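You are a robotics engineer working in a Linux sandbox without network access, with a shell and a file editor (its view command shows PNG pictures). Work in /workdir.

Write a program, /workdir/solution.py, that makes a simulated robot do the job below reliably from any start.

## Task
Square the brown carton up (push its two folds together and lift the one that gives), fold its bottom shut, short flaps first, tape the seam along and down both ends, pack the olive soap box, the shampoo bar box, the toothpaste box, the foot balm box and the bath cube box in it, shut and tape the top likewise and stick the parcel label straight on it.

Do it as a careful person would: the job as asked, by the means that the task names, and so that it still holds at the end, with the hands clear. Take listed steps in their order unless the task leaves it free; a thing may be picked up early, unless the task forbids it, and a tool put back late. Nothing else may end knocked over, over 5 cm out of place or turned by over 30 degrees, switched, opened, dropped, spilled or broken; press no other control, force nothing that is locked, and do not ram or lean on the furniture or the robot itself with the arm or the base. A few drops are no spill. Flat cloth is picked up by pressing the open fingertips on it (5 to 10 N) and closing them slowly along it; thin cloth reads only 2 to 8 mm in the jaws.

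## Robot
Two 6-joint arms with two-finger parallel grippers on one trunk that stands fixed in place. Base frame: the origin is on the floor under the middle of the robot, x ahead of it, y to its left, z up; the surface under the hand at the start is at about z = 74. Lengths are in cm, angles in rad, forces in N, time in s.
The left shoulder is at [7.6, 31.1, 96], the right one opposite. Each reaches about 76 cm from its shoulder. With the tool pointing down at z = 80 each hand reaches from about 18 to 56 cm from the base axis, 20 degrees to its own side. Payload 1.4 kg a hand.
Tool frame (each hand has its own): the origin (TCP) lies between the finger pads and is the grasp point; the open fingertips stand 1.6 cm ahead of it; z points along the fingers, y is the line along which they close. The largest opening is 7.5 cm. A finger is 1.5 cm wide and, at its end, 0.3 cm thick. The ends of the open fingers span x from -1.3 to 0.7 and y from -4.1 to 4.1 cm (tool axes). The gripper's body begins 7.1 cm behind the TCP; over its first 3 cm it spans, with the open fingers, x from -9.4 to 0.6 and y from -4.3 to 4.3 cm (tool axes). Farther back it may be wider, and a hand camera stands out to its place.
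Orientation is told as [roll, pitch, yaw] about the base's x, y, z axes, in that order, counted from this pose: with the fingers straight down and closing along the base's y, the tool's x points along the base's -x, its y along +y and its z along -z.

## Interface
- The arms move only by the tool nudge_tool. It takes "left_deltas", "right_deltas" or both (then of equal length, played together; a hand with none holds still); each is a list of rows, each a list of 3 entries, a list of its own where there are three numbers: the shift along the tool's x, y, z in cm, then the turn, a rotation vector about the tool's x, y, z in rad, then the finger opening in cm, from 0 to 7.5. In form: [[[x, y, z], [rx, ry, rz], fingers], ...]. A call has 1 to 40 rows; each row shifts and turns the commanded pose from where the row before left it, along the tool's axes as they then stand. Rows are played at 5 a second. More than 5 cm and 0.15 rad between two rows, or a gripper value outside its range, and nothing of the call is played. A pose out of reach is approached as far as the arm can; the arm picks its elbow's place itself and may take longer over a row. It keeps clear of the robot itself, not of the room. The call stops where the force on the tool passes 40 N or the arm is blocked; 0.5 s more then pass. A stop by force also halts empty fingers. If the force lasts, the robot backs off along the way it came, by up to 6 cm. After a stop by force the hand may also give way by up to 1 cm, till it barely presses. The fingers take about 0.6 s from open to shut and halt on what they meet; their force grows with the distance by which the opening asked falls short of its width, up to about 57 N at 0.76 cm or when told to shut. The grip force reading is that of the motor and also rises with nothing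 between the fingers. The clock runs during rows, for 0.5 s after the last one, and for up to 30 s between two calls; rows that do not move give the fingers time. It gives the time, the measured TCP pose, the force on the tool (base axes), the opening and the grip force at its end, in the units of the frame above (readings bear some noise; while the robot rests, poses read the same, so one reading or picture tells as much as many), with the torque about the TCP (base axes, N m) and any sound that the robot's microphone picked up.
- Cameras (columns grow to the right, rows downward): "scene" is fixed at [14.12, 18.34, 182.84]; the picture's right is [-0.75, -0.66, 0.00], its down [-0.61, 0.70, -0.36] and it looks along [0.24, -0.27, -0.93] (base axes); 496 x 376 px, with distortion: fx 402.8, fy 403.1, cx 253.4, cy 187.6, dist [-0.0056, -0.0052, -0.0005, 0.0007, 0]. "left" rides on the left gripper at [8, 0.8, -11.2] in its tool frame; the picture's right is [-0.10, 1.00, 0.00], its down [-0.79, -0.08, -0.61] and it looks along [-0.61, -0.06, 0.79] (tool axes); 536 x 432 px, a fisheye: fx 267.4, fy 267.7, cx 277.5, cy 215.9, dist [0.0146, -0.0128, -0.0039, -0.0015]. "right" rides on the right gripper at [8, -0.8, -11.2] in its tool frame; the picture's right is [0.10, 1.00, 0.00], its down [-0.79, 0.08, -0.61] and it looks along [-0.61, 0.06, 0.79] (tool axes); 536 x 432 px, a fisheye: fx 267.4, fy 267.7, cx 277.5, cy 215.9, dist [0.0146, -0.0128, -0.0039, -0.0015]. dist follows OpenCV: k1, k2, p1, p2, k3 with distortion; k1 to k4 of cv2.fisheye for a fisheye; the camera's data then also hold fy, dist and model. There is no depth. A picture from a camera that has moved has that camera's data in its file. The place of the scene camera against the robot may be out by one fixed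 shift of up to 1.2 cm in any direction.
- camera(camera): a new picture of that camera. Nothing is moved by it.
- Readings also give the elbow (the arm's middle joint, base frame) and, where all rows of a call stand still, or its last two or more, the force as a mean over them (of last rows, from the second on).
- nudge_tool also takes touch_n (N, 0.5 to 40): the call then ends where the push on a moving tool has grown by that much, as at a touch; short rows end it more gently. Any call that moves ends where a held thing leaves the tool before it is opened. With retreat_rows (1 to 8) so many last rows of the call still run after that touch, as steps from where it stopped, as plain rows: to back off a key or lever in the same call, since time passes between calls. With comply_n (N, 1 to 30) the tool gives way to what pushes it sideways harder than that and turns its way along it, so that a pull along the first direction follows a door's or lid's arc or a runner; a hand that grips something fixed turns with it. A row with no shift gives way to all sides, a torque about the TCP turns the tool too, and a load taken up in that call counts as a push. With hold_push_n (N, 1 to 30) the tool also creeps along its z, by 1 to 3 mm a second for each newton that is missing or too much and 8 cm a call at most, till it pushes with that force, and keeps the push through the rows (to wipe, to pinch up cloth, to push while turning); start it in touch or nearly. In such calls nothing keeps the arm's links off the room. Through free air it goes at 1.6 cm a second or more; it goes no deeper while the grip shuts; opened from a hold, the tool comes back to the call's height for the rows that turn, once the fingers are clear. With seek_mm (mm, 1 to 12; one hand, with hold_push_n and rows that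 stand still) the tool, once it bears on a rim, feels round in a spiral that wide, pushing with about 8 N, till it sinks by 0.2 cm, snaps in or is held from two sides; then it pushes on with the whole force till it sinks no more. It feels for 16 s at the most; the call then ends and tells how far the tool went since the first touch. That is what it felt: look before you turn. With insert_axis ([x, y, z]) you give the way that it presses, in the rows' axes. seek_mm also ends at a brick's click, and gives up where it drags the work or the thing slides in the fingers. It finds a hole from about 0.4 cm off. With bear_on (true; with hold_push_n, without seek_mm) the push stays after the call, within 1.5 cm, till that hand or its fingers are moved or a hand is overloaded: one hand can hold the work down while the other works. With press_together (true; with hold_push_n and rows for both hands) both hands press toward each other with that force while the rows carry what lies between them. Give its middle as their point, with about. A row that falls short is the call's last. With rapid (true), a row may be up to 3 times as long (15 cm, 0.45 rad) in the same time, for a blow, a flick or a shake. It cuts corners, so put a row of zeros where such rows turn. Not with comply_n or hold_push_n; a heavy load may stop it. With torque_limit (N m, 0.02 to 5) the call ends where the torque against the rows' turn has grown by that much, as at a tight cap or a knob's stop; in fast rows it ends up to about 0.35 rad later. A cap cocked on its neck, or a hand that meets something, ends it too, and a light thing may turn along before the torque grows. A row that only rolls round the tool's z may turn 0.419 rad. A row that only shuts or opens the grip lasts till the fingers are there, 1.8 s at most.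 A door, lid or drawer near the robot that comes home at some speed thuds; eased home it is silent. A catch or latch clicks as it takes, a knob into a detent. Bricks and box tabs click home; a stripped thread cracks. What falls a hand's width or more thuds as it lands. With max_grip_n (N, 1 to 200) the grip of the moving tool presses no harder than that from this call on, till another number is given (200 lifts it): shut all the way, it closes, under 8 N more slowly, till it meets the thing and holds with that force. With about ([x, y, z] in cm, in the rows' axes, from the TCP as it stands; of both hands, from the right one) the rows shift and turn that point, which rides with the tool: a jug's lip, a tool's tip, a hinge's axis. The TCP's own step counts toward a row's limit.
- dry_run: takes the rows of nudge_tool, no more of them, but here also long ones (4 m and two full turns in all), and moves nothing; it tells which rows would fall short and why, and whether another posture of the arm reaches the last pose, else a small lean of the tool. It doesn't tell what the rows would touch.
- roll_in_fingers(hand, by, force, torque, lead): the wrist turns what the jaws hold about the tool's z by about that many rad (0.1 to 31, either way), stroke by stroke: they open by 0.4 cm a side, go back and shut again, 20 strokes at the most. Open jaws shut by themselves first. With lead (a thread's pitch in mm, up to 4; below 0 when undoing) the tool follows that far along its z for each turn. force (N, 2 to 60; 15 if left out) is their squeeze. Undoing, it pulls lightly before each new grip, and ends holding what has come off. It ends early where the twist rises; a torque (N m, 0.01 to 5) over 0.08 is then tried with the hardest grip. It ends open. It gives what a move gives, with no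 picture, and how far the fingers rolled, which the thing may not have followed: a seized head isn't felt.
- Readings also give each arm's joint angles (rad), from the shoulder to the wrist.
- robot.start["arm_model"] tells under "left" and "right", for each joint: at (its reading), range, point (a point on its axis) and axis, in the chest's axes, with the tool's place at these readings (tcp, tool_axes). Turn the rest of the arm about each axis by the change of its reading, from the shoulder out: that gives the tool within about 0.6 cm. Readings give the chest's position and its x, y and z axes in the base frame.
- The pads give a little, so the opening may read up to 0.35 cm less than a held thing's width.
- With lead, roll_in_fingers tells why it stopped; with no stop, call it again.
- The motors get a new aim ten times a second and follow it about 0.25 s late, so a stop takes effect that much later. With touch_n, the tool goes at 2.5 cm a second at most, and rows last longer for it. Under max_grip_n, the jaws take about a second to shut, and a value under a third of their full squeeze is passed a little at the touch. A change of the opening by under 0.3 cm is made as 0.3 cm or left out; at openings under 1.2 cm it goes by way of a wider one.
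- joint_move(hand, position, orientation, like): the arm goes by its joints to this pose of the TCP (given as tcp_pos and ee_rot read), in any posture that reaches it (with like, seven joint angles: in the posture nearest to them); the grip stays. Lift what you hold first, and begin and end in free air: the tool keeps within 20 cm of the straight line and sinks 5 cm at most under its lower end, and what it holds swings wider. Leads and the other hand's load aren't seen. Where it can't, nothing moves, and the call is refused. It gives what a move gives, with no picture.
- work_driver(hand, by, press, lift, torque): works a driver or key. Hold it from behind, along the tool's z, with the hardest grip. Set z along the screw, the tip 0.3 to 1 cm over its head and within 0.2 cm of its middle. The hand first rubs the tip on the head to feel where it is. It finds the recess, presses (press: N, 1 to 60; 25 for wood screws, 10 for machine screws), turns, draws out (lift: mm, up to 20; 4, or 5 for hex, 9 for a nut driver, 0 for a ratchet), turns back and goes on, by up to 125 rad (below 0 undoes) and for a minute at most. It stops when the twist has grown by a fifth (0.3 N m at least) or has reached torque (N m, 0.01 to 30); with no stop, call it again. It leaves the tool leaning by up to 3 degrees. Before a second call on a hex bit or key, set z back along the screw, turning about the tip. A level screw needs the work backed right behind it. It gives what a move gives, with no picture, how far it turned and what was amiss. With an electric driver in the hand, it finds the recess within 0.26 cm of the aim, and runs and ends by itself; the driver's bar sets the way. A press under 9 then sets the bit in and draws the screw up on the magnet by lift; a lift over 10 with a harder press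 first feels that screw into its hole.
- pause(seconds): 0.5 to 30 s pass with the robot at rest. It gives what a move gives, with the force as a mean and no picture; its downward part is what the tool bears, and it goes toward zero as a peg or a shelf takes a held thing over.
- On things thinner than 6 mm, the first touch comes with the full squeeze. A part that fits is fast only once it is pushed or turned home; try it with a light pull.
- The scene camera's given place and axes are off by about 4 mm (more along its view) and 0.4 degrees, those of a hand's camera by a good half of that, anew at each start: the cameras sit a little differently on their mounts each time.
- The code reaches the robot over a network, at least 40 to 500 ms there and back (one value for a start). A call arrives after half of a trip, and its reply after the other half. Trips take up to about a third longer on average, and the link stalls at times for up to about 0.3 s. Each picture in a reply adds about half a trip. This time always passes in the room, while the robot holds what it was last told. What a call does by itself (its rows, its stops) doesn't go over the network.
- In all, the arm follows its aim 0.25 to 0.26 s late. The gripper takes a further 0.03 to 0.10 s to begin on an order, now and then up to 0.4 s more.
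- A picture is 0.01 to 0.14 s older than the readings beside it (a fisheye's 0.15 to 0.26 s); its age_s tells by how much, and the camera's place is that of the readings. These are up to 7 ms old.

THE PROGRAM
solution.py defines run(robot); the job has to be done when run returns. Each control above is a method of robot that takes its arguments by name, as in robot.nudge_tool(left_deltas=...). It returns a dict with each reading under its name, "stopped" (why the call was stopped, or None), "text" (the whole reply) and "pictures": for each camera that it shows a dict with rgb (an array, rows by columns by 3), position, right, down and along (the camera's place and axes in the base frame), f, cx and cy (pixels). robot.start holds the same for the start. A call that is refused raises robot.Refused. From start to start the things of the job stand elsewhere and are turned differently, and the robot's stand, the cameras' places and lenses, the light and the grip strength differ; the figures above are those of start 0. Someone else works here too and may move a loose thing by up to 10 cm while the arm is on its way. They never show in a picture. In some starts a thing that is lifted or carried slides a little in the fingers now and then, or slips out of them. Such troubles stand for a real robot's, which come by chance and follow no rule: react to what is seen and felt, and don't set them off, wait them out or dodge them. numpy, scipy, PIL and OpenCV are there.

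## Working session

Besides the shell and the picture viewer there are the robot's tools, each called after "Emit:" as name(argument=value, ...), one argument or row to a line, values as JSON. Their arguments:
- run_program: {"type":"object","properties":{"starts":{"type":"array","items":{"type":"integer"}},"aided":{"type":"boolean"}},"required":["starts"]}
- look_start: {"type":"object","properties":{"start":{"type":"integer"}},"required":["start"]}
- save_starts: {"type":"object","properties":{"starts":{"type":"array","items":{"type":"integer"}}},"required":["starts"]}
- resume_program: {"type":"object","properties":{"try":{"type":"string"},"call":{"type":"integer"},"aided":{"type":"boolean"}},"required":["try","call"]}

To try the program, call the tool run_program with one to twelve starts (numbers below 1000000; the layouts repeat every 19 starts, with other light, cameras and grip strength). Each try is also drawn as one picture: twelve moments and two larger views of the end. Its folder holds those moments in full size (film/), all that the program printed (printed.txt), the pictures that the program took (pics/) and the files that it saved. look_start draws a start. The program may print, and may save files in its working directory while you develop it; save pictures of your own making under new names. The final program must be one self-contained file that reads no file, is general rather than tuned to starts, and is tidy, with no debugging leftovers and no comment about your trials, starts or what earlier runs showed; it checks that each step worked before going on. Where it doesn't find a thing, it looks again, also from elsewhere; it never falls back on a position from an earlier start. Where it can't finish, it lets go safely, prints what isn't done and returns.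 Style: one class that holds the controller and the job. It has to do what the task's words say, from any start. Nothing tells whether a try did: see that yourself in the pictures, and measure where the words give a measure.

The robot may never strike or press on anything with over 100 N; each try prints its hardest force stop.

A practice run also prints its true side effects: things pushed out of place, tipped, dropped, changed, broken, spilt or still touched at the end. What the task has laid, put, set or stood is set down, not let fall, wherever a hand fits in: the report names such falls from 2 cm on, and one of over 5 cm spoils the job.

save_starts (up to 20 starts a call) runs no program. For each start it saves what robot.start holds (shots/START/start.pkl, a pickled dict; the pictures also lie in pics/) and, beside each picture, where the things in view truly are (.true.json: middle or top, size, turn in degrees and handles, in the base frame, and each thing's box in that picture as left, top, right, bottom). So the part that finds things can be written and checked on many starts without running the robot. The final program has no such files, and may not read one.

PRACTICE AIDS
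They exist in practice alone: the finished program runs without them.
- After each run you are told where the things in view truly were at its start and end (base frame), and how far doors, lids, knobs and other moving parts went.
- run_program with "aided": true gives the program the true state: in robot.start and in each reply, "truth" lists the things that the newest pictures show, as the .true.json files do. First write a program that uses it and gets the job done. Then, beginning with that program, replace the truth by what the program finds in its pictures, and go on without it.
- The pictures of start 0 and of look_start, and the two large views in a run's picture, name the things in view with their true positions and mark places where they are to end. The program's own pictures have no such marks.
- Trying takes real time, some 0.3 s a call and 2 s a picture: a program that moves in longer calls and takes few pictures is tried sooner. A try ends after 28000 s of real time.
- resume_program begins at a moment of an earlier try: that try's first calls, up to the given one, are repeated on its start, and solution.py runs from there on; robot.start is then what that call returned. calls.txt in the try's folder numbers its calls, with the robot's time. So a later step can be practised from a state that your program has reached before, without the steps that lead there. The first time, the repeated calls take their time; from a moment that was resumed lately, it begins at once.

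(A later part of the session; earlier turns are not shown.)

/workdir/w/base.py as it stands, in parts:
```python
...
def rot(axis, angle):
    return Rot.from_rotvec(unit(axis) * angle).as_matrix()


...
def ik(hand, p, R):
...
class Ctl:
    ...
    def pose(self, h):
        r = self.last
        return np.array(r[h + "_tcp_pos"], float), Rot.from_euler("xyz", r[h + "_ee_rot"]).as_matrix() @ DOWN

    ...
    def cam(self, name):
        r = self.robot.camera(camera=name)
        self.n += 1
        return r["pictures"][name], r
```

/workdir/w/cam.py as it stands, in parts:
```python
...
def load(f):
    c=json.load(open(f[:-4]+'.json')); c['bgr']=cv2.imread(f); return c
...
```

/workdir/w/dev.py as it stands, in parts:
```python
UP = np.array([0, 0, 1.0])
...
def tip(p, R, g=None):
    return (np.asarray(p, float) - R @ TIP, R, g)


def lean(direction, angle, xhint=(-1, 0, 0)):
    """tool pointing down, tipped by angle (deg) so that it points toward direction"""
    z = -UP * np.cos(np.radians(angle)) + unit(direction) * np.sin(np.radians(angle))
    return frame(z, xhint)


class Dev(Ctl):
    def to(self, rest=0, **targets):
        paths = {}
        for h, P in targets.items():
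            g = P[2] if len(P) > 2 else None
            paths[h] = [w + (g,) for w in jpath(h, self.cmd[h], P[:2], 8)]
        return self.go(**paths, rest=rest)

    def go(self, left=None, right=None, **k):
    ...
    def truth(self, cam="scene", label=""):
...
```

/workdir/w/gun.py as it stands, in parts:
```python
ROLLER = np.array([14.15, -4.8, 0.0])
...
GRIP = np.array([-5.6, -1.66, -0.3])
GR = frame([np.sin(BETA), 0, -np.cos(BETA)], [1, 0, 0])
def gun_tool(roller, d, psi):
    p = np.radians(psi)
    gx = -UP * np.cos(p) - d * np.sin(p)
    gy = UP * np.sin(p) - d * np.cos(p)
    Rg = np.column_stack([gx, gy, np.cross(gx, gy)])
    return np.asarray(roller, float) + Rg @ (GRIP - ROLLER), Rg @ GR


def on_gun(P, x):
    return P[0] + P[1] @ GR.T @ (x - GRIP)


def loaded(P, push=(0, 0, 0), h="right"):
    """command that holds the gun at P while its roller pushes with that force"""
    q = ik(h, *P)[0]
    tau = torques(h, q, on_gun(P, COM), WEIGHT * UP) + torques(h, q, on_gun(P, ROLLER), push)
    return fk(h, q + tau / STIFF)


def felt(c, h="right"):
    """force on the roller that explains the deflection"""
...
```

```bash
cd /workdir/w; cat base.py look.py dev.py gun.py; cat e7.py; cat e5.py
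```

```text
import json
import time
import numpy as np
import cv2
from scipy.spatial.transform import Rotation as Rot

DOWN = np.diag([-1.0, 1.0, -1.0])
SIDE = {"left": 1.0, "right": -1.0}
LIMITS = np.array([[-2.58, 3.01], [-1.53, 2.05], [0.04, 3.05], [-1.53, 1.53], [0.04, 3.10], [-2.05, 2.05]])


def unit(v):
    v = np.asarray(v, float)
    return v / np.linalg.norm(v)


def rot(axis, angle):
    return Rot.from_rotvec(unit(axis) * angle).as_matrix()


def rotvec(R):
    return Rot.from_matrix(R).as_rotvec()


def frame(z, x):
    z = unit(z)
    x = unit(np.asarray(x, float) - np.dot(x, z) * z)
    return np.column_stack([x, np.cross(z, x), z])


def frame_zy(z, y):
    z = unit(z)
    y = unit(np.asarray(y, float) - np.dot(y, z) * z)
    return np.column_stack([np.cross(y, z), y, z])


def ik(hand, p, R):
    s = SIDE[hand]
    w = np.asarray(p, float) - 4.4 * R[:, 0] - 16.62 * R[:, 2] - np.array([6.0, 30.0 * s, 96.0])
    az = np.arctan2(w[1], w[0])
    e = np.array([np.cos(az), np.sin(az), 0.0])
    n = np.array([-e[1], e[0], 0.0])
    z = R[:, 2]
    pitch = np.arctan2(z @ e, z[2])
    if pitch < -np.pi / 2:
        pitch += 2 * np.pi
    q5 = np.arccos(np.clip(-s * (z @ n), -1, 1))
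    r = w @ e - 2.0 - 7.4 * np.sin(pitch)
    h = w[2] - 7.4 * np.cos(pitch)
    a, b, off = 26.4, np.hypot(6.0, 24.5), np.arctan2(6.0, 24.5)
    d = np.hypot(r, h)
    c = (d * d - a * a - b * b) / (2 * a * b)
    bend = np.arccos(np.clip(c, -1, 1))
    q2 = np.arctan2(r, h) - np.arctan2(b * np.sin(bend), a + b * np.cos(bend))
    q3 = bend + off
    q4 = pitch - q2 - q3
    x0 = np.cos(pitch) * e - np.sin(pitch) * np.array([0, 0, 1.0])
    q6 = -s * np.arctan2(np.cross(x0, R[:, 0]) @ z, x0 @ R[:, 0])
    q = np.array([-s * az, q2, q3, q4, q5, q6])
    margin = min(np.min(np.minimum(q - LIMITS[:, 0], LIMITS[:, 1] - q)), (a + b - d) / 10.0)
    return q, margin


class Ctl:
    def __init__(self, robot):
        self.robot = robot
        self.last = robot.start
        self.cmd = {h: self.pose(h) for h in SIDE}
        self.gap = {h: float(self.last[h + "_finger_gap"]) for h in SIDE}
        self.n = 0

    def pose(self, h):
        r = self.last
        return np.array(r[h + "_tcp_pos"], float), Rot.from_euler("xyz", r[h + "_ee_rot"]).as_matrix() @ DOWN

    def rows(self, start, path, counts):
        p, R, g = start
        out = []
        for (p1, R1, g1), n in zip(path, counts):
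            p0, R0 = p, R
            w = rotvec(R0.T @ R1)
            for k in range(1, n + 1):
                pk = p0 + (p1 - p0) * k / n
                Rk = R0 @ Rot.from_rotvec(w * k / n).as_matrix()
                out.append([[float(v) for v in R.T @ (pk - p)], [float(v) for v in w / n], float(g1)])
                p, R = pk, Rk
        return out

    def go(self, left=None, right=None, step=3.0, turn=0.12, rest=0, say=True, **opts):
        paths = {}
        for h, path in (("left", left), ("right", right)):
            if path is None:
                continue
            if isinstance(path, tuple):
                path = [path]
            full = []
            p, R = self.cmd[h]
            g = self.gap[h]
            for w in path:
                w = tuple(w) + (None,) * (3 - len(w))
                p = p if w[0] is None else np.array(w[0], float)
                R = R if w[1] is None else w[1]
                g = g if w[2] is None else w[2]
                full.append((p, R, g))
            paths[h] = full
        m = max(len(p) for p in paths.values())
        counts = [1] * m
        for h, path in paths.items():
            path += [path[-1]] * (m - len(path))
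            p, R = self.cmd[h]
            for i, (p1, R1, _) in enumerate(path):
                counts[i] = max(counts[i], int(np.ceil(np.linalg.norm(p1 - p) / step)), int(np.ceil(np.linalg.norm(rotvec(R.T @ R1)) / turn)))
                p, R = p1, R1
        rows = {h: self.rows(self.cmd[h] + (self.gap[h],), path, counts) for h, path in paths.items()}
        for h in rows:
            rows[h] += [[[0, 0, 0], [0, 0, 0], rows[h][-1][2]]] * rest
        total = sum(counts) + rest
        for i in range(0, total, 40):
            self.last = self.robot.nudge_tool(**{h + "_deltas": r[i:i + 40] for h, r in rows.items()}, **opts)
            self.n += 1
            if self.last["stopped"]:
                break
        for h, path in paths.items():
            self.cmd[h] = self.pose(h) if self.last["stopped"] else path[-1][:2]
            self.gap[h] = path[-1][2]
            if say:
                self.say(h)
        return self.last

    def say(self, h):
        p, R = self.pose(h)
        r = self.last
        print(f"[{self.n}] t={r['time_s']:.1f} {h[0]} p={np.round(p,2)} err={np.round(p-self.cmd[h][0],2)} rerr={np.round(np.degrees(rotvec(R@self.cmd[h][1].T)),1)} F={r[h+'_ft_force']} gap={r[h+'_finger_gap']} gf={r[h+'_finger_force']} {r['stopped'] or ''}")

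    def cam(self, name):
        r = self.robot.camera(camera=name)
        self.n += 1
        return r["pictures"][name], r

def look_pose(hand, target, dist, az, el, prefer=None):
    """reachable tool pose whose camera sits at dist/az/el from the target and sees it clear of the fingers"""
    d = np.array([np.cos(el) * np.cos(az), np.cos(el) * np.sin(az), np.sin(el)])
    c = np.array(target) + d * dist
    best = None
    for up in (0.15, 0.3, 0.45, 0.6):
        for side in (-0.5, -0.25, 0, 0.25, 0.5):
            a = 0.657 - up
            v = unit([-np.sin(a), np.tan(side), np.cos(a)])
            for roll in np.arange(0, 6.28, 0.2):
                R = rot(-d, roll) @ frame(-d, [0.1, 0.2, 1]) @ frame(v, [1, 0, 0]).T
                p = c - R @ np.array([8, 0.8 * SIDE[hand], -11.2])
                q, m = ik(hand, p, R)
                low = min((p + R @ np.array(k))[2] for k in ([0, 4.2, 1.6], [0, -4.2, 1.6], [-9.4, 5, -7], [-9.4, -5, -7], [10.5, 2, -11], [10.5, -2, -11]))
                if m > 0.08 and low > 82:
                    cost = abs(up - 0.3) + abs(side) + 0.3 * abs(q[5]) + 0.5 * abs(q[4] - 1.57)
                    if best is None or cost < best[0]:
                        best = (cost, p, R)
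    return None if best is None else best[1:]


def fk(hand, q):
    s = SIDE[hand]
    az = -s * q[0]
    e = np.array([np.cos(az), np.sin(az), 0.0]); n = np.array([-e[1], e[0], 0.0]); up = np.array([0, 0, 1.0])
    d = lambda a: np.sin(a) * e + np.cos(a) * up
    pitch = q[1] + q[2] + q[3]
    elbow = np.array([6.0, 30.0 * s, 96.0]) + 2 * e + 26.4 * d(q[1])
    j4 = elbow + 24.5 * d(q[1] + q[2]) - 6 * d(q[1] + q[2] + np.pi / 2)
    w = j4 + 7.4 * d(pitch)
    z = -s * np.cos(q[4]) * n + np.sin(q[4]) * d(pitch)
    x = rot(z, -s * q[5]) @ d(pitch + np.pi / 2)
    R = frame(z, x)
    return w + 4.4 * x + 16.62 * z, R


def jpath(hand, a, b, n=8):
    qa, qb = ik(hand, *a)[0], ik(hand, *b)[0]
    return [fk(hand, qa + (qb - qa) * k / n) for k in range(1, n + 1)]


STIFF = np.array([80.0, 80.0, 80.0, 10.0, 10.0, 10.0]) * 100


def joints(hand, q):
    """points and axes of the six joints"""
    s = SIDE[hand]
    az = -s * q[0]
    e = np.array([np.cos(az), np.sin(az), 0.0]); n = np.array([-e[1], e[0], 0.0]); up = np.array([0, 0, 1.0])
    d = lambda a: np.sin(a) * e + np.cos(a) * up
    pitch = q[1] + q[2] + q[3]
    j1 = np.array([6.0, 30.0 * s, 96.0])
    j2 = j1 + 2 * e
    j3 = j2 + 26.4 * d(q[1])
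    j4 = j3 + 24.5 * d(q[1] + q[2]) - 6 * d(q[1] + q[2] + np.pi / 2)
    w = j4 + 7.4 * d(pitch)
    z = -s * np.cos(q[4]) * n + np.sin(q[4]) * d(pitch)
    return np.array([j1, j2, j3, j4, w, w]), np.array([-s * up, n, n, n, -s * d(pitch + np.pi / 2), -s * z])


def torques(hand, q, point, force):
    P, A = joints(hand, q)
    return np.cross(A, np.asarray(point) - P) @ np.asarray(force, float)

UP = np.array([0, 0, 1.0])
TIP = np.array([-0.25, 0, 1.6])


def tip(p, R, g=None):
    return (np.asarray(p, float) - R @ TIP, R, g)


def lean(direction, angle, xhint=(-1, 0, 0)):
    """tool pointing down, tipped by angle (deg) so that it points toward direction"""
    z = -UP * np.cos(np.radians(angle)) + unit(direction) * np.sin(np.radians(angle))
    return frame(z, xhint)


class Dev(Ctl):
    def to(self, rest=0, **targets):
        paths = {}
        for h, P in targets.items():
            g = P[2] if len(P) > 2 else None
            paths[h] = [w + (g,) for w in jpath(h, self.cmd[h], P[:2], 8)]
        return self.go(**paths, rest=rest)

    def go(self, left=None, right=None, **k):
        for h, path in (("left", left), ("right", right)):
            if path is not None:
                for w in ([path] if isinstance(path, tuple) else path):
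                    if w[0] is not None:
                        q, m = ik(h, w[0], w[1] if w[1] is not None else self.cmd[h][1])
                        if m < 0.02:
                            print("UNREACHABLE", h, np.round(w[0], 1), np.round(q, 2), round(m, 2))
                            raise SystemExit
        return super().go(left=left, right=right, **k)

    def say(self, h):
        p, R = self.pose(h)
        r = self.last
        f = lambda v: "(" + " ".join(f"{x:.1f}" for x in v) + ")"
        print(f"[{self.n}] {h[0]} p={f(p)} e={f(p-self.cmd[h][0])} re={f(np.degrees(rotvec(R@self.cmd[h][1].T)))} F={f(r.get(h+'_mean force', r[h+'_ft_force']))} g={r[h+'_finger_gap']} {r['stopped'] or ''}")

    def truth(self, cam="scene", label=""):
        r = self.cam(cam)[1] if cam else self.last
        T = {t["name"].replace("brown carton ", ""): t for t in r["truth"]}
        self.T = getattr(self, "T", {})
        self.T.update(T)
        s = " ".join("".join(w[0] for w in k.split()) + f"={t['now']:.0f}" for k, t in sorted(T.items()) if "now" in t)
        c = T.get("brown carton")
        print(f"   T{self.n}", label, s, (c["centre"], c["yaw"], c["tilt"]) if c else "", ("in", T["inside"]["top"], T["inside"]["yaw"]) if "inside" in T else "")
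        return T

ROLLER = np.array([14.15, -4.8, 0.0])
COM = np.array([1.0, 0.0, -0.3])
WEIGHT = 4.5
BETA = np.radians(18)
GRIP = np.array([-5.6, -1.66, -0.3])
GR = frame([np.sin(BETA), 0, -np.cos(BETA)], [1, 0, 0])


def gun_tool(roller, d, psi):
    p = np.radians(psi)
    gx = -UP * np.cos(p) - d * np.sin(p)
    gy = UP * np.sin(p) - d * np.cos(p)
    Rg = np.column_stack([gx, gy, np.cross(gx, gy)])
    return np.asarray(roller, float) + Rg @ (GRIP - ROLLER), Rg @ GR


def on_gun(P, x):
    return P[0] + P[1] @ GR.T @ (x - GRIP)


def loaded(P, push=(0, 0, 0), h="right"):
    """command that holds the gun at P while its roller pushes with that force"""
    q = ik(h, *P)[0]
    tau = torques(h, q, on_gun(P, COM), WEIGHT * UP) + torques(h, q, on_gun(P, ROLLER), push)
    return fk(h, q + tau / STIFF)


def felt(c, h="right"):
    """force on the roller that explains the deflection"""
    P = c.pose(h)
    q = ik(h, *P)[0]
    tau = (q - ik(h, *c.cmd[h])[0]) * STIFF + torques(h, q, on_gun(P, COM), WEIGHT * UP)
    J = np.array([torques(h, q, on_gun(P, ROLLER), f) for f in np.eye(3)]).T
    w = np.array([1 / 50, 1 / 50, 1 / 50, 1 / 8, 1 / 8, 1 / 8])
    return np.linalg.lstsq(J * w[:, None], tau * w, rcond=None)[0], tau


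def view(c, h, t, dist, az, el):
    P = look_pose(h, t, dist, np.radians(az), np.radians(el))
    if P is None:
        print("no pose", t, az, el)
        return
    c.to(rest=2, **{h: P})

def run(robot):
    c = Dev(robot)
    G = np.array([31.9, -58.6, 76.9]); Rg = rot(UP, np.radians(16))
    p, R = G + rot(UP, np.radians(10)) @ GRIP, Rg @ GR
    RL = lean([0.5, -0.85, 0], 22, [-0.5, 0.85, 0])
    c.to(right=(p + 12 * UP, R, 6.0), left=([32, -10.5, 85], RL))
    c.go(right=(p, R), left=([32, -10.5, 74.5], RL), step=2)
    c.go(right=(None, None, 0.0), left=([38, -10.5, 74.5], RL), rest=4, step=1)
    c.go(right=loaded((p + 12 * UP, R)), step=2, rest=3)
    T = c.truth()
    d = np.array([0, 1.0, 0])
    A = np.array([44, -38, 76.4])
    def put(r, psi, push=(0, 0, 0), pic=True):
        P = gun_tool(r, d, psi)
        c.go(right=loaded(P, push), step=1, rest=3, say=False)
        f, tau = felt(c)
        M = c.pose("right")
        print(c.n, "roller", np.round(on_gun(M, ROLLER) - A, 1), "want", np.round(r - A, 1), psi, "rerr", np.round(np.degrees(rotvec(M[1] @ P[1].T)), 1), "f", np.round(f, 1), np.round(tau), [l for l in c.last["text"].split("\n") if "_" not in l and "chest" not in l and "allow" not in l])
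        if pic:
            c.cam("left")
    c.to(right=loaded(gun_tool(A + 14 * UP, d, 20)), rest=3)
    put(A + 2 * UP, 20, pic=False)
    put(A, 20, -2 * UP, False); put(A, 20, -5 * UP)
    for k in (2, 4, 7, 10):
        put(A + k * d, 20, -5 * UP)
    c.truth()
    put(A + 2 * UP + 12 * d, 20)
    put(A + 4 * UP + 12 * d, 0)
    put(A + 5 * UP + 12 * d, -15)
    put(A + 9 * UP + 14 * d, -15)
    put(A + 15 * UP + 14 * d, -15)
    T = c.truth(); print(T.get("blue tape gun"), [k for k in T if "tape" in k])

def run(robot):
    c = Dev(robot)
    t = [t for t in robot.start["truth"] if t["name"] == "brown carton"][0]
    a = np.radians(t["yaw"])
    u = np.array([np.cos(a), np.sin(a), 0]); v = np.cross(UP, u)
    o = np.array(t["centre"][:2] + [74.0])
    P = lambda x, y, z: o + x * u + y * v + z * UP
    RL, RR = lean(u, 48, -v), lean(-u, 42, -v)
    c.to(left=tip(P(-13.5, 0, 12), RL, 0.0), right=tip(P(29.5, 0, 12), RR, 0.0))
    c.go(left=tip(P(-13.5, 0, -0.2), RL), right=tip(P(29.5, 0, -0.2), RR), step=2)
    c.truth()
    c.go(left=tip(P(-9.5, 0, -0.2), RL), right=tip(P(25.5, 0, -0.2), RR), step=1)
    c.truth()
    for th, r in ((10, 14), (20, 13.5), (35, 12.5), (50, 12), (70, 12), (90, 12), (100, 12)):
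        th = np.radians(th)
        c.go(right=tip(P(11.5 + r * np.cos(th), 0, r * np.sin(th)), RR), step=1)
        c.truth()
    c.go(right=tip(P(17, 0, 12), RR), step=1); c.truth(label="released")
    c.go(right=tip(P(24, 0, 12), RR), step=1); c.truth(label="released")
    robot.pause(seconds=10); c.truth(label="10s")
    for x in (6, 2):
        c.go(right=tip(P(x, 0, 11), RR), step=1); c.say("left"); c.truth(label="over")
        c.go(right=tip(P(22, 0, 12), RR), step=1); c.truth(label="released")
    c.truth(None, "no pic")
```

View /workdir/start0/pics/000_scene.png

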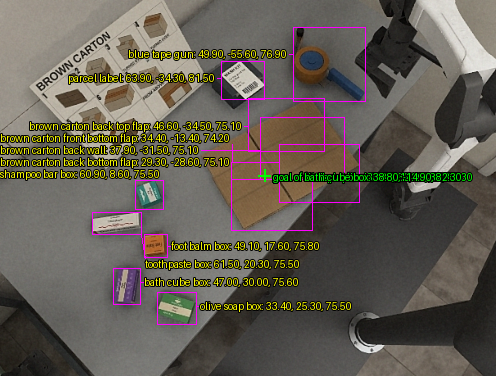

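```bash
cd /workdir; ls runs/009_start18 runs/009_start18/pics runs/009_start18/film; cat runs/009_start18/printed.txt; cat runs/009_start18/calls.txt | head -40; python3 -c "
import json
t=json.load(open('shots/18/pics/000_scene.true.json')) if __import__('os').path.exists('shots/18/pics/000_scene.true.json') else None
print(json.dumps(t)[:5000])
"; ls shots/18 shots/18/pics; cat w/cam.py w/mont.py
```

```text
runs/009_start18:
calls.txt
film
film.png
pics
printed.txt
solution.py

runs/009_start18/film:
00_0s.png
01_6s.png
02_13s.png
03_13s.png
04_21s.png
05_27s.png
06_32s.png
07_37s.png
08_43s.png
09_48s.png
10_52s.png
11_52s.png

runs/009_start18/pics:
000_left.json
000_left.png
000_right.json
000_right.png
000_scene.json
000_scene.png
007_scene.json
007_scene.png
014_left.json
014_left.png
016_left.json
016_left.png
019_left.json
019_left.png
021_left.json
021_left.png
023_left.json
023_left.png
024_scene.json
024_scene.png
026_left.json
026_left.png
029_left.json
029_left.png
031_left.json
031_left.png
034_left.json
034_left.png
036_left.json
036_left.png
037_scene.json
037_scene.png
[1] l p=(31.8 -10.2 85.0) e=(-0.2 0.3 0.0) re=(0.3 -0.1 -0.1) F=(-1.2 4.2 -0.3) g=7.5 
[1] r p=(26.8 -61.1 88.8) e=(0.1 0.1 0.1) re=(-0.3 0.1 0.4) F=(-0.4 1.4 0.4) g=6.0 
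[2] l p=(32.2 -11.0 77.0) e=(0.2 -0.5 2.5) re=(-0.8 -0.3 -0.1) F=(-2.0 2.5 7.8) g=7.5 
[2] r p=(26.7 -61.4 76.8) e=(-0.0 -0.2 0.2) re=(-0.3 0.1 0.3) F=(1.0 1.1 1.3) g=6.0 
[3] l p=(36.7 -12.3 76.9) e=(-1.3 -1.8 2.4) re=(-3.8 2.2 -1.4) F=(-3.6 1.2 5.3) g=7.5 
[3] r p=(26.8 -61.4 76.8) e=(0.1 -0.2 0.2) re=(-0.2 0.0 -0.3) F=(-0.9 -0.0 2.1) g=2.17 
[4] r p=(26.7 -61.3 88.2) e=(-1.1 -0.0 -2.0) re=(0.1 4.7 0.1) F=(0.3 -0.3 -5.3) g=2.17 
   T5  btf=0 bw=178 fbf=0 ftf=0 lbf=0 ltf=0 lw=2 ([32.6, -18.7, 74.2], -96.0, 0) ('in', [28.1, -18.2, 82.3], -96.0)
[6] r p=(44.5 -34.3 110.2) e=(-0.5 0.2 -4.1) re=(2.2 8.0 0.0) F=(1.3 -0.1 -2.7) g=2.17 
7 roller [-0.   0.1  2.4] want [0. 0. 2.] 20 rerr [ 0.3 -0.1 -0.2] f [-4.   1.6  5. ] [   6. -102.  -64.   19.    3.    7.] []
8 roller [-0.5  0.1 -0.1] want [0. 0. 0.] 20 rerr [ 0.5  0.6 -0.1] f [-2.9  1.2  5.3] [ -38. -156.  -79.  -21.   -2.   -2.] []
9 roller [-0.5  0.3 -0.2] want [0. 0. 0.] 20 rerr [0.5 0.8 0. ] f [-3.3  1.4  8.8] [   8. -263. -200.  -83.    8.  -16.] []
11 roller [-0.6  1.8 -0.2] want [0. 2. 0.] 20 rerr [-0.2  0.8 -0.1] f [-1.8  0.5  6.9] [ -16. -231. -182.  -86.   13.  -29.] []
13 roller [-0.6  3.6 -0.2] want [0. 4. 0.] 20 rerr [-0.5  0.7 -0.2] f [-1.3  0.2  6.3] [ -26. -231. -157.  -87.   15.  -32.] []
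15 roller [-0.4  6.6 -0.2] want [0. 7. 0.] 20 rerr [-0.4  0.4 -0.2] f [-0.9  0.1  6. ] [ -15. -229. -131.  -88.   20.  -31.] []
17 roller [-0.2  9.5 -0.2] want [ 0. 10.  0.] 20 rerr [-0.5  0.2 -0.3] f [ 1.  -0.6  3.8] [ -38. -181. -128.  -91.   21.  -34.] []
   T19  btf=0 bw=178 fbf=0 ftf=0 lbf=0 ltf=0 lw=2 ([32.7, -18.7, 74.2], -96.0, 0) ('in', [28.2, -18.2, 82.3], -96.0)
20 roller [ 0.1 11.9  1.8] want [ 0. 12.  2.] 20 rerr [ 0.2  0.1 -0.1] f [ 2.  -0.5 -2.5] [-72.  36.  17.  -7.  -9.   1.] []
22 roller [-0.  11.6  3.9] want [ 0. 12.  4.] 0 rerr [-0.5  0.  -0.3] f [ 0.4 -0.2 -0.5] [-24.   7.  16.  -2.   5.  -7.] []
24 roller [-0.  11.8  5. ] want [ 0. 12.  5.] -15 rerr [-0.2 -0.1 -0.2] f [-0.2 -0.2  0.3] [-21. -21.  24.  -2.   2.  -3.] []
26 roller [ 0.2 13.7  9. ] want [ 0. 14.  9.] -15 rerr [-0.2 -0.4  0.1] f [ 0.4  0.1 -0.1] [-60.  23.  26. -14.  -8.  -5.] []
28 roller [ 0.3 13.8 15.1] want [ 0. 14. 15.] -15 rerr [-0.4 -0.5  0. ] f [ 0.2 -0.1  0.1] [-19.   1.   2. -11.  -1.  -5.] []
   T30  btf=0 bw=178 fbf=0 ftf=0 lbf=0 ltf=0 lw=2 ([32.7, -18.7, 74.2], -96.0, 0) ('in', [28.3, -18.2, 82.3], -96.0)
{'name': 'blue tape gun', 'centre': [44.4, -32.6, 104.3], 'size': [30.7, 12.5, 5.8], 'yaw': 75.0, 'tilt': 94, 'foot_top_z': [87.7, 120.8], 'handles': [[43.8, -33.3, 113.7]]} ['blue tape gun']
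1 5.6 s nudge_tool
2 7.5 s nudge_tool
3 10.2 s nudge_tool
4 12.9 s nudge_tool
5 13.0 s camera
6 20.6 s nudge_tool
7 24.5 s nudge_tool
8 26.6 s nudge_tool
9 28.4 s nudge_tool
10 28.6 s camera
11 30.3 s nudge_tool
12 30.5 s camera
13 32.3 s nudge_tool
14 32.4 s camera
15 34.4 s nudge_tool
16 34.6 s camera
17 36.5 s nudge_tool
18 36.7 s camera
19 37.0 s camera
20 39.7 s nudge_tool
21 39.9 s camera
22 42.8 s nudge_tool
23 43.0 s camera
24 45.5 s nudge_tool
25 45.7 s camera
26 48.1 s nudge_tool
27 48.3 s camera
28 51.1 s nudge_tool
29 51.2 s camera
30 51.5 s camera
{"time_s": 0.0, "things": [{"name": "brown carton", "centre": [29.0, -17.0, 74.2], "size": [23.0, 10.1, 0.4], "yaw": -90.0, "tilt": 0, "foot_top_z": [74.0, 74.3]}, {"name": "olive soap box", "centre": [19.8, 8.0, 75.5], "size": [8.2, 5.4, 3.0], "yaw": 22.0, "tilt": 0, "foot_top_z": [74.0, 77.0], "box": [185, 196, 210, 228]}, {"name": "brown carton inside", "top": [24.5, -17.0, 82.3], "size": [21.8, 14.8], "yaw": -90.0}, {"name": "shampoo bar box", "centre": [48.9, 11.4, 75.5], "size": [5.8, 5.6, 3.0], "yaw": -55.0, "tilt": 0, "foot_top_z": [74.0, 77.0], "box": [202, 92, 230, 120]}, {"name": "toothpaste box", "centre": [22.4, 17.0, 75.5], "size": [12.5, 3.6, 3.0], "yaw": 14.0, "tilt": 0, "foot_top_z": [74.0, 77.0], "box": [158, 170, 176, 219]}, {"name": "foot balm box", "centre": [52.3, -9.2, 75.8], "size": [5.2, 5.0, 3.6], "yaw": -37.0, "tilt": 0, "foot_top_z": [74.0, 77.6], "box": [279, 98, 307, 128]}, {"name": "bath cube box", "centre": [38.0, 0.4, 75.6], "size": [8.5, 4.6, 3.2], "yaw": 54.0, "tilt": 0, "foot_top_z": [74.0, 77.2], "box": [227, 136, 261, 173]}, {"name": "parcel label", "centre": [51.0, -45.0, 81.5], "size": [7.6, 11.4, 0.0], "yaw": -90.0, "tilt": 0, "foot_top_z": [81.4, 81.6], "box": [420, 123, 449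, 173]}, {"name": "brown carton back wall", "centre": [29.0, -33.0, 75.1], "moves": "turns", "axis": [-1.0, 0.0, 0.0], "pivot": [29.0, -44.5, 74.9], "now": 178.0, "shut_open": [90.0, 0.0], "box": [310, 190, 379, 246]}, {"name": "brown carton back top flap", "centre": [38.1, -33.0, 75.1], "handles": [[41.4, -33.0, 75.1]], "moves": "turns", "axis": [0.0, 1.0, 0.0], "pivot": [34.1, -33.0, 75.1], "now": 0.0, "shut_open": [90.0, 0.0], "box": [321, 161, 379, 206]}, {"name": "brown carton left wall", "centre": [29.0, -13.5, 74.8], "moves": "turns", "axis": [-1.0, 0.0, 0.0], "pivot": [29.0, -21.5, 74.9], "now": 2.0, "shut_open": [90.0, 0.0], "box": [252, 176, 319, 226]}, {"name": "brown carton front top flap", "centre": [38.1, -17.0, 74.2], "handles": [[41.4, -17.0, 74.2]], "moves": "turns", "axis": [0.0, -1.0, 0.0], "pivot": [34.1, -17.0, 74.2], "now": 0.0, "shut_open": [90.0, 0.0], "box": [270, 147, 328, 190]}, {"name": "brown carton left top flap", "centre": [37.7, -13.5, 74.8], "handles": [[41.0, -13.5, 74.8]], "moves": "turns", "axis": [0.0, 1.0, -0.03], "pivot": [33.7, -13.5, 74.8], "now": 0.0, "shut_open": [90.0, 0.0], "box": [262, 148, 326, 191]}, {"name": "brown carton back bottom flap", "centre": [19.9, -33.0, 75.1], "handles": [[16.6, -36.7, 75.1]], "moves": "turns", "axis": [0.0, -1.0, 0.0], "pivot": [23.9, -33.0, 75.1], "now": 0.0, "shut_open": [90.0, 0.0], "box": [304, 228, 378, 275]}, {"name": "brown carton front bottom flap", "centre": [19.9, -17.0, 74.2], "handles": [[16.6, -13.3, 74.2]], "moves": "turns", "axis": [0.0, 1.0, 0.0], "pivot": [23.9, -17.0, 74.2], "now": 0.0, "shut_open": [90.0, 0.0], "box": [303, 228, 311, 256]}, {"name": "brown carton left bottom flap", "centre": [20.3, -13.5, 74.8], "handles": [[17.0, -16.1, 74.9]], "moves": "turns", "axis": [0.0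, -1.0, 0.03], "pivot": [24.3, -13.5, 74.8], "now": 0.0, "shut_open": [90.0, 0.0], "box": [245, 211, 310, 256]}]}
shots/18:
pics
start.pkl

shots/18/pics:
000_left.json
000_left.png
000_left.true.json
000_right.json
000_right.png
000_right.true.json
000_scene.json
000_scene.png
000_scene.true.json
import numpy as np, json, cv2
from scipy.spatial.transform import Rotation as Rot
def camR(c): 
    M=np.array([c['right'],c['down'],c['along']],float); u,_,v=np.linalg.svd(M); return u@v
def proj(c,P,R=None,pos=None):
    R=camR(c) if R is None else R; pos=np.array(c['position']) if pos is None else pos
    X=(np.atleast_2d(P)-pos)@R.T; d=np.array(c['dist'])
    if c['model']=='fisheye':
        r=np.hypot(X[:,0],X[:,1])+1e-12; t=np.arctan2(r,X[:,2])
        td=t*(1+d[0]*t**2+d[1]*t**4+d[2]*t**6+d[3]*t**8)
        x,y=X[:,0]/r*td,X[:,1]/r*td
    else:
        a,b=X[:,0]/X[:,2],X[:,1]/X[:,2]; r2=a*a+b*b; k=1+d[0]*r2+d[1]*r2*r2+d[4]*r2**3
        x=a*k+2*d[2]*a*b+d[3]*(r2+2*a*a); y=b*k+d[2]*(r2+2*b*b)+2*d[3]*a*b
    return np.column_stack([c['f']*x+c['cx'],c['fy']*y+c['cy']])
def rays(c,uv,R=None):
    R=camR(c) if R is None else R
    uv=np.atleast_2d(uv).astype(float); x=(uv[:,0]-c['cx'])/c['f']; y=(uv[:,1]-c['cy'])/c['fy']; d=np.array(c['dist'])
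    if c['model']=='fisheye':
        td=np.hypot(x,y)+1e-12; t=td.copy()
        for _ in range(12): t=td/(1+d[0]*t**2+d[1]*t**4+d[2]*t**6+d[3]*t**8)
        X=np.column_stack([x/td*np.sin(t),y/td*np.sin(t),np.cos(t)])
    else:
        a,b=x.copy(),y.copy()
        for _ in range(8):
            r2=a*a+b*b; k=1+d[0]*r2+d[1]*r2*r2+d[4]*r2**3
            a,b=(x-2*d[2]*a*b-d[3]*(r2+2*a*a))/k,(y-d[2]*(r2+2*b*b)-2*d[3]*a*b)/k
        X=np.column_stack([a,b,np.ones_like(a)]); X/=np.linalg.norm(X,axis=1)[:,None]
    return X@R
def onplane(c,uv,z,R=None,pos=None):
    r=rays(c,uv,R); p=np.array(c['position']) if pos is None else pos
    return p+r*((z-p[2])/r[:,2])[:,None]
def load(f):
    c=json.load(open(f[:-4]+'.json')); c['bgr']=cv2.imread(f); return c
def ortho(c,o,ex,ey,xr,yr,res=20,R=None,pos=None,grid=0,gamma=1):
    xs=np.arange(xr[0],xr[1],1/res); ys=np.arange(yr[0],yr[1],1/res)
    X,Y=np.meshgrid(xs,ys); P=np.array(o)+X.reshape(-1,1)*np.array(ex)+Y.reshape(-1,1)*np.array(ey)
    uv=proj(c,P,R,pos).reshape(X.shape+(2,)).astype(np.float32)
    im=cv2.remap(c['bgr'],uv[...,0],uv[...,1],cv2.INTER_CUBIC)
    im=(255*(im/255.)**gamma).astype(np.uint8)
    if grid:
        ov=im.copy()
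        for x in np.arange(np.ceil(xr[0]/grid)*grid,xr[1],grid):
            u=int((x-xr[0])*res); cv2.line(ov,(u,0),(u,im.shape[0]),(255,255,0),1)
        for y in np.arange(np.ceil(yr[0]/grid)*grid,yr[1],grid):
            v=int((y-yr[0])*res); cv2.line(ov,(0,v),(im.shape[1],v),(255,255,0),1)
        im=cv2.addWeighted(ov,0.3,im,0.7,0)
        for x in np.arange(np.ceil(xr[0]/grid)*grid,xr[1],grid): cv2.putText(im,f'{x:g}',(int((x-xr[0])*res)+1,10),0,0.35,(0,0,255),1)
        for y in np.arange(np.ceil(yr[0]/grid)*grid,yr[1],grid): cv2.putText(im,f'{y:g}',(0,int((y-yr[0])*res)-1),0,0.35,(0,0,255),1)
    return im
import sys, cv2, numpy as np, glob, os
# usage: mont.py out cols scale files...
out, cols, sc = sys.argv[1], int(sys.argv[2]), float(sys.argv[3])
ims=[]
for f in sys.argv[4:]:
    crop=None
    if ':' in f:
        f,c=f.split(':'); crop=[int(v) for v in c.split(',')]
    im=cv2.imread(f)
    if crop: im=im[crop[1]:crop[3],crop[0]:crop[2]]
    g=float(os.environ.get('GAMMA',1))
    if g!=1: im=(255*(im/255.)**g).astype(np.uint8)
    im=cv2.resize(im,None,fx=sc,fy=sc,interpolation=cv2.INTER_CUBIC if sc>1 else cv2.INTER_AREA)
    cv2.putText(im,os.path.basename(f)[:-4],(3,14),0,0.5,(0,255,255),1)
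    ims.append(im)
H=max(i.shape[0] for i in ims);W=max(i.shape[1] for i in ims)
ims=[np.pad(i,((0,H-i.shape[0]),(0,W-i.shape[1]),(0,0))) for i in ims]
while len(ims)%cols: ims.append(np.zeros_like(ims[0]))
cv2.imwrite(out,np.vstack([np.hstack(ims[r:r+cols]) for r in range(0,len(ims),cols)]))
```

```bash
cd /workdir; P=runs/009_start18/pics; GAMMA=0.7 python3 w/mont.py w/m.png 3 1 $P/014_left.png $P/019_left.png $P/023_left.png $P/026_left.png $P/031_left.png $P/036_left.png
```

```text
(no output)
```

View /workdir/w/m.png

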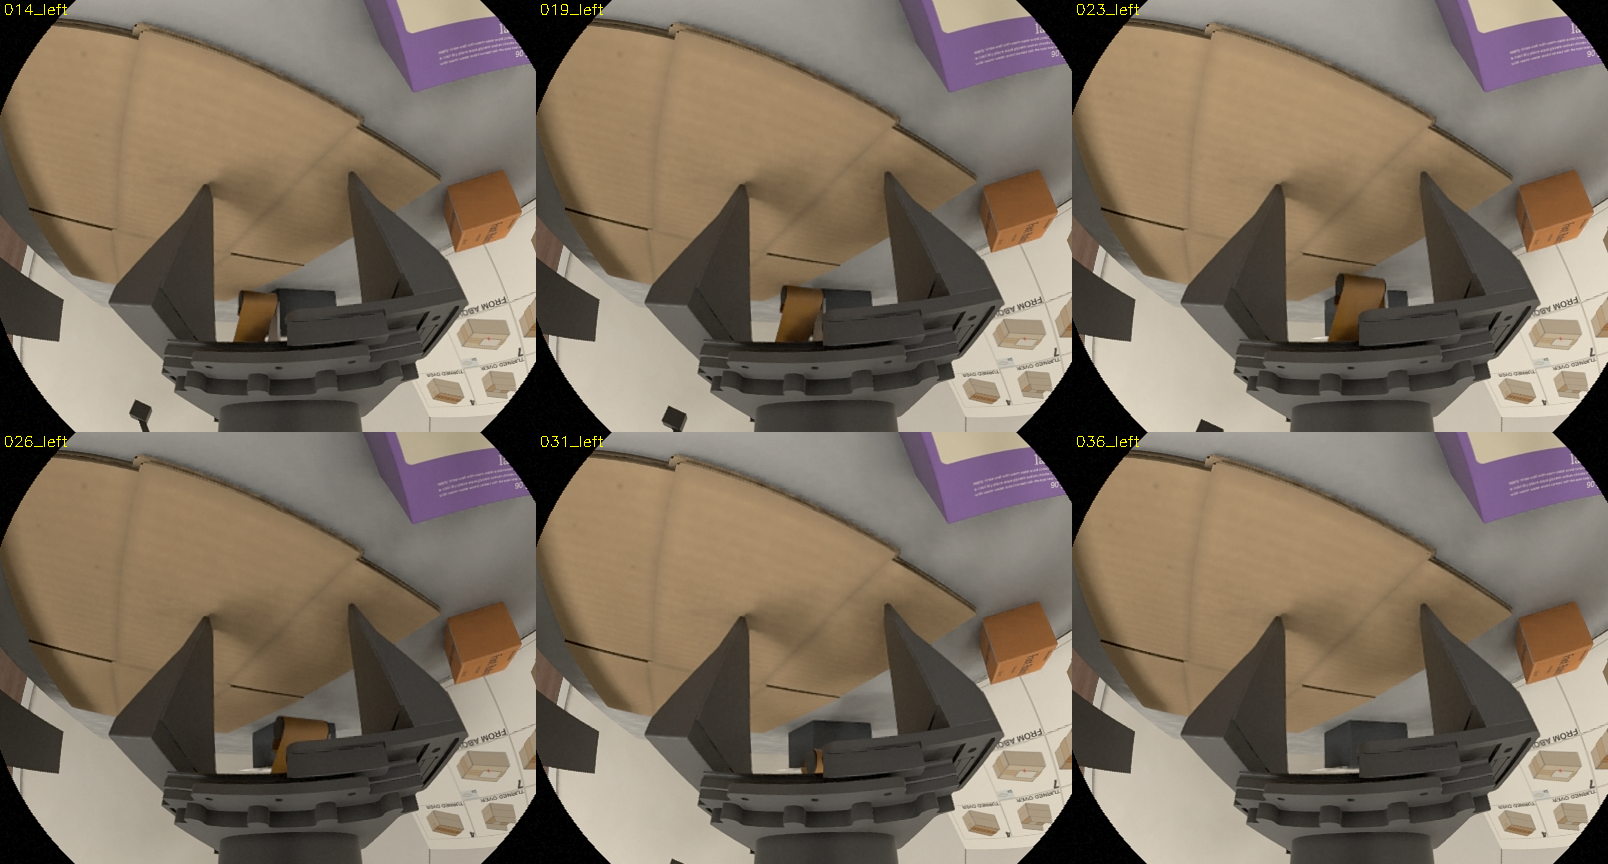

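```bash
cd /workdir; cat > w/t2.py <<'E'
exec(open('w/base.py').read()+open('w/look.py').read()+open('w/dev.py').read()+open('w/gun.py').read())
for dang in (90,110,130):
  d=np.array([np.cos(np.radians(dang)),np.sin(np.radians(dang)),0])
  for psi in (-40,-20,0,20,45):
    s=''
    for x in (30,34,38,42,46):
        for y in (-38,-28,-18):
            q,m=ik('right',*gun_tool([x,y,76.4],d,psi)); s+=f'{m:6.2f}'
        s+=' |'
    print(dang,psi,s)
E
python3 w/t2.py; python3 - <<'E'
import json
for s in range(19):
    import pickle
    t={x['name']:x for x in json.load(open(f'/workdir/shots/{s}/pics/000_scene.true.json'))['things']}
    f=lambda k:(t[k]['centre'][:2],t[k]['yaw']) if k in t else None
    print(s,f('brown carton'),f('blue tape gun'),f('parcel label'))
E
```

```text
90 -40   0.23  0.26 -0.11 |  0.30  0.29 -0.02 |  0.38  0.37  0.11 |  0.46  0.48  0.25 |  0.53  0.61  0.40 |
90 -20   0.40  0.13  0.01 |  0.46  0.17  0.06 |  0.53  0.26  0.15 |  0.62  0.38  0.28 |  0.73  0.51  0.42 |
90 0   0.22  0.13  0.18 |  0.27  0.16  0.23 |  0.34  0.24  0.31 |  0.45  0.36  0.41 |  0.57  0.49  0.54 |
90 20   0.09  0.17  0.43 |  0.13  0.21  0.45 |  0.22  0.29  0.52 |  0.33  0.40  0.61 |  0.46  0.53  0.72 |
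90 45  -0.01  0.27  0.20 |  0.06  0.37  0.26 |  0.16  0.44  0.33 |  0.29  0.54  0.41 |  0.44  0.66  0.48 |
110 -40   0.20  0.22  0.23 |  0.20  0.28  0.35 |  0.23  0.34  0.48 |  0.26  0.40  0.61 |  0.30  0.45  0.65 |
110 -20   0.27  0.38  0.13 |  0.31  0.44  0.23 |  0.37  0.54  0.36 |  0.43  0.63  0.50 |  0.48  0.68  0.65 |
110 0   0.39  0.19  0.15 |  0.47  0.25  0.21 |  0.53  0.34  0.31 |  0.63  0.45  0.43 |  0.72  0.59  0.57 |
110 20   0.14  0.09  0.21 |  0.16  0.12  0.25 |  0.22  0.19  0.32 |  0.32  0.29  0.42 |  0.45  0.42  0.54 |
110 45  -0.24  0.03  0.33 | -0.15  0.04  0.40 | -0.09  0.11  0.44 |  0.02  0.20  0.51 |  0.16  0.32  0.61 |
130 -40  -0.20  0.20  0.27 | -0.12  0.20  0.31 | -0.03  0.21  0.34 |  0.04  0.23  0.37 | -0.10  0.25  0.39 |
130 -20   0.18  0.27  0.38 |  0.26  0.30  0.51 |  0.26  0.34  0.56 |  0.27  0.37  0.58 |  0.28  0.40  0.60 |
130 0   0.28  0.39  0.21 |  0.28  0.45  0.30 |  0.32  0.53  0.42 |  0.36  0.57  0.55 |  0.40  0.61  0.70 |
130 20   0.26  0.12  0.11 |  0.34  0.14  0.16 |  0.40  0.21  0.24 |  0.47  0.32  0.34 |  0.57  0.44  0.47 |
130 45  -0.55 -0.10  0.06 | -0.16 -0.14  0.07 | -0.12 -0.13  0.11 | -0.06 -0.04  0.19 |  0.05  0.08  0.29 |
0 ([43.1, -16.4], -109.0) ([49.9, -55.6], -4.0) ([63.9, -34.3], -98.0)
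1 ([27.8, -8.3], -92.0) None ([58.7, -36.7], -84.0)
2 ([44.0, 3.0], -90.0) None ([66.0, -25.0], -90.0)
3 ([28.8, -5.6], -66.0) ([36.2, -48.5], 22.0) ([59.5, -30.9], -114.0)
4 ([34.8, -8.5], -82.0) None ([61.6, -34.8], -91.0)
5 ([44.0, -12.0], -90.0) ([47.9, -46.9], 16.0) ([72.4, -41.0], -62.0)
6 ([47.4, -10.2], -113.0) None ([72.0, -36.4], -106.0)
7 ([34.0, -2.0], -90.0) None ([56.0, -30.0], -90.0)
8 ([29.3, -10.4], -76.0) None ([64.8, -35.9], -63.0)
9 ([43.5, -4.0], -92.0) None ([69.4, -31.8], -66.0)
10 ([49.0, -12.0], -90.0) None ([71.0, -40.0], -90.0)
11 None ([43.3, -39.1], 17.0) ([66.1, -27.1], -95.0)
12 ([33.3, -0.6], -58.0) None ([59.1, -32.8], -87.0)
13 ([44.2, -6.5], -82.0) None ([68.5, -32.9], -111.0)
14 ([28.6, -7.9], -62.0) None ([62.7, -35.2], -93.0)
15 ([24.6, -18.1], -129.0) None ([28.3, -47.1], -149.0)
16 None None ([74.5, -27.7], -102.0)
17 ([44.0, -7.0], -90.0) None ([66.0, -35.0], -90.0)
18 ([29.0, -17.0], -90.0) None ([51.0, -45.0], -90.0)
```

```bash
cd /workdir; cat > w/e8.py <<'E'

def run(robot):
    c = Dev(robot)
    G = np.array([31.9, -58.6, 76.9]); Rg = rot(UP, np.radians(16))
    p, R = G + rot(UP, np.radians(10)) @ GRIP, Rg @ GR
    RL = lean([0.45, -0.9, 0], 42, [-0.45, 0.9, 0])
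    c.to(right=(p + 12 * UP, R, 6.0), left=tip([27, -10.5, 85], RL, 0.0))
    c.go(right=(p, R), left=tip([27, -10.5, 73.0], RL), step=2)
    c.go(right=(None, None, 0.0), rest=4, step=1)
    c.go(right=loaded((p + 12 * UP, R)), step=2, rest=3)
    T = c.truth()
    d = np.array([0, 1.0, 0])
    A = np.array([37.5, -40, 76.4])
    def put(r, psi, push=(0, 0, 0), pic=True, step=1):
        P = gun_tool(r, d, psi)
        c.go(right=loaded(P, push), step=step, rest=3, say=False)
        f, tau = felt(c)
        M = c.pose("right")
        print(c.n, "roller", np.round(on_gun(M, ROLLER) - A, 1), "want", np.round(r - A, 1), psi, "f", np.round(f, 1), [l for l in c.last["text"].split("\n") if "_" not in l and "chest" not in l and "allow" not in l])
        if pic:
            c.cam("left")
    c.to(right=loaded(gun_tool(A + 14 * UP, d, 10)), rest=3)
    put(A + 2 * UP, 10)
    put(A, 10, -5 * UP)
    put(A + 3 * d, 10, -5 * UP)
    put(A + 3 * d, 10, -12 * UP)
    put(A + 6 * d, 10, -12 * UP)
    put(A + 12 * d, 10, -12 * UP)
    T = c.truth(); print(T.get("blue tape gun"), [k for k in T if "tape" in k])
    put(A + 2 * UP + 13 * d, 10)
    put(A + 4 * UP + 14 * d, 0)
    put(A + 5 * UP + 14 * d, -15)
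    put(A + 9 * UP + 14 * d, -15)
    put(A + 15 * UP + 14 * d, -15)
    T = c.truth(); print(T.get("blue tape gun"), [k for k in T if "tape" in k])
E
cat w/base.py w/look.py w/dev.py w/gun.py w/e8.py > solution.py
```

```text
(no output)
```

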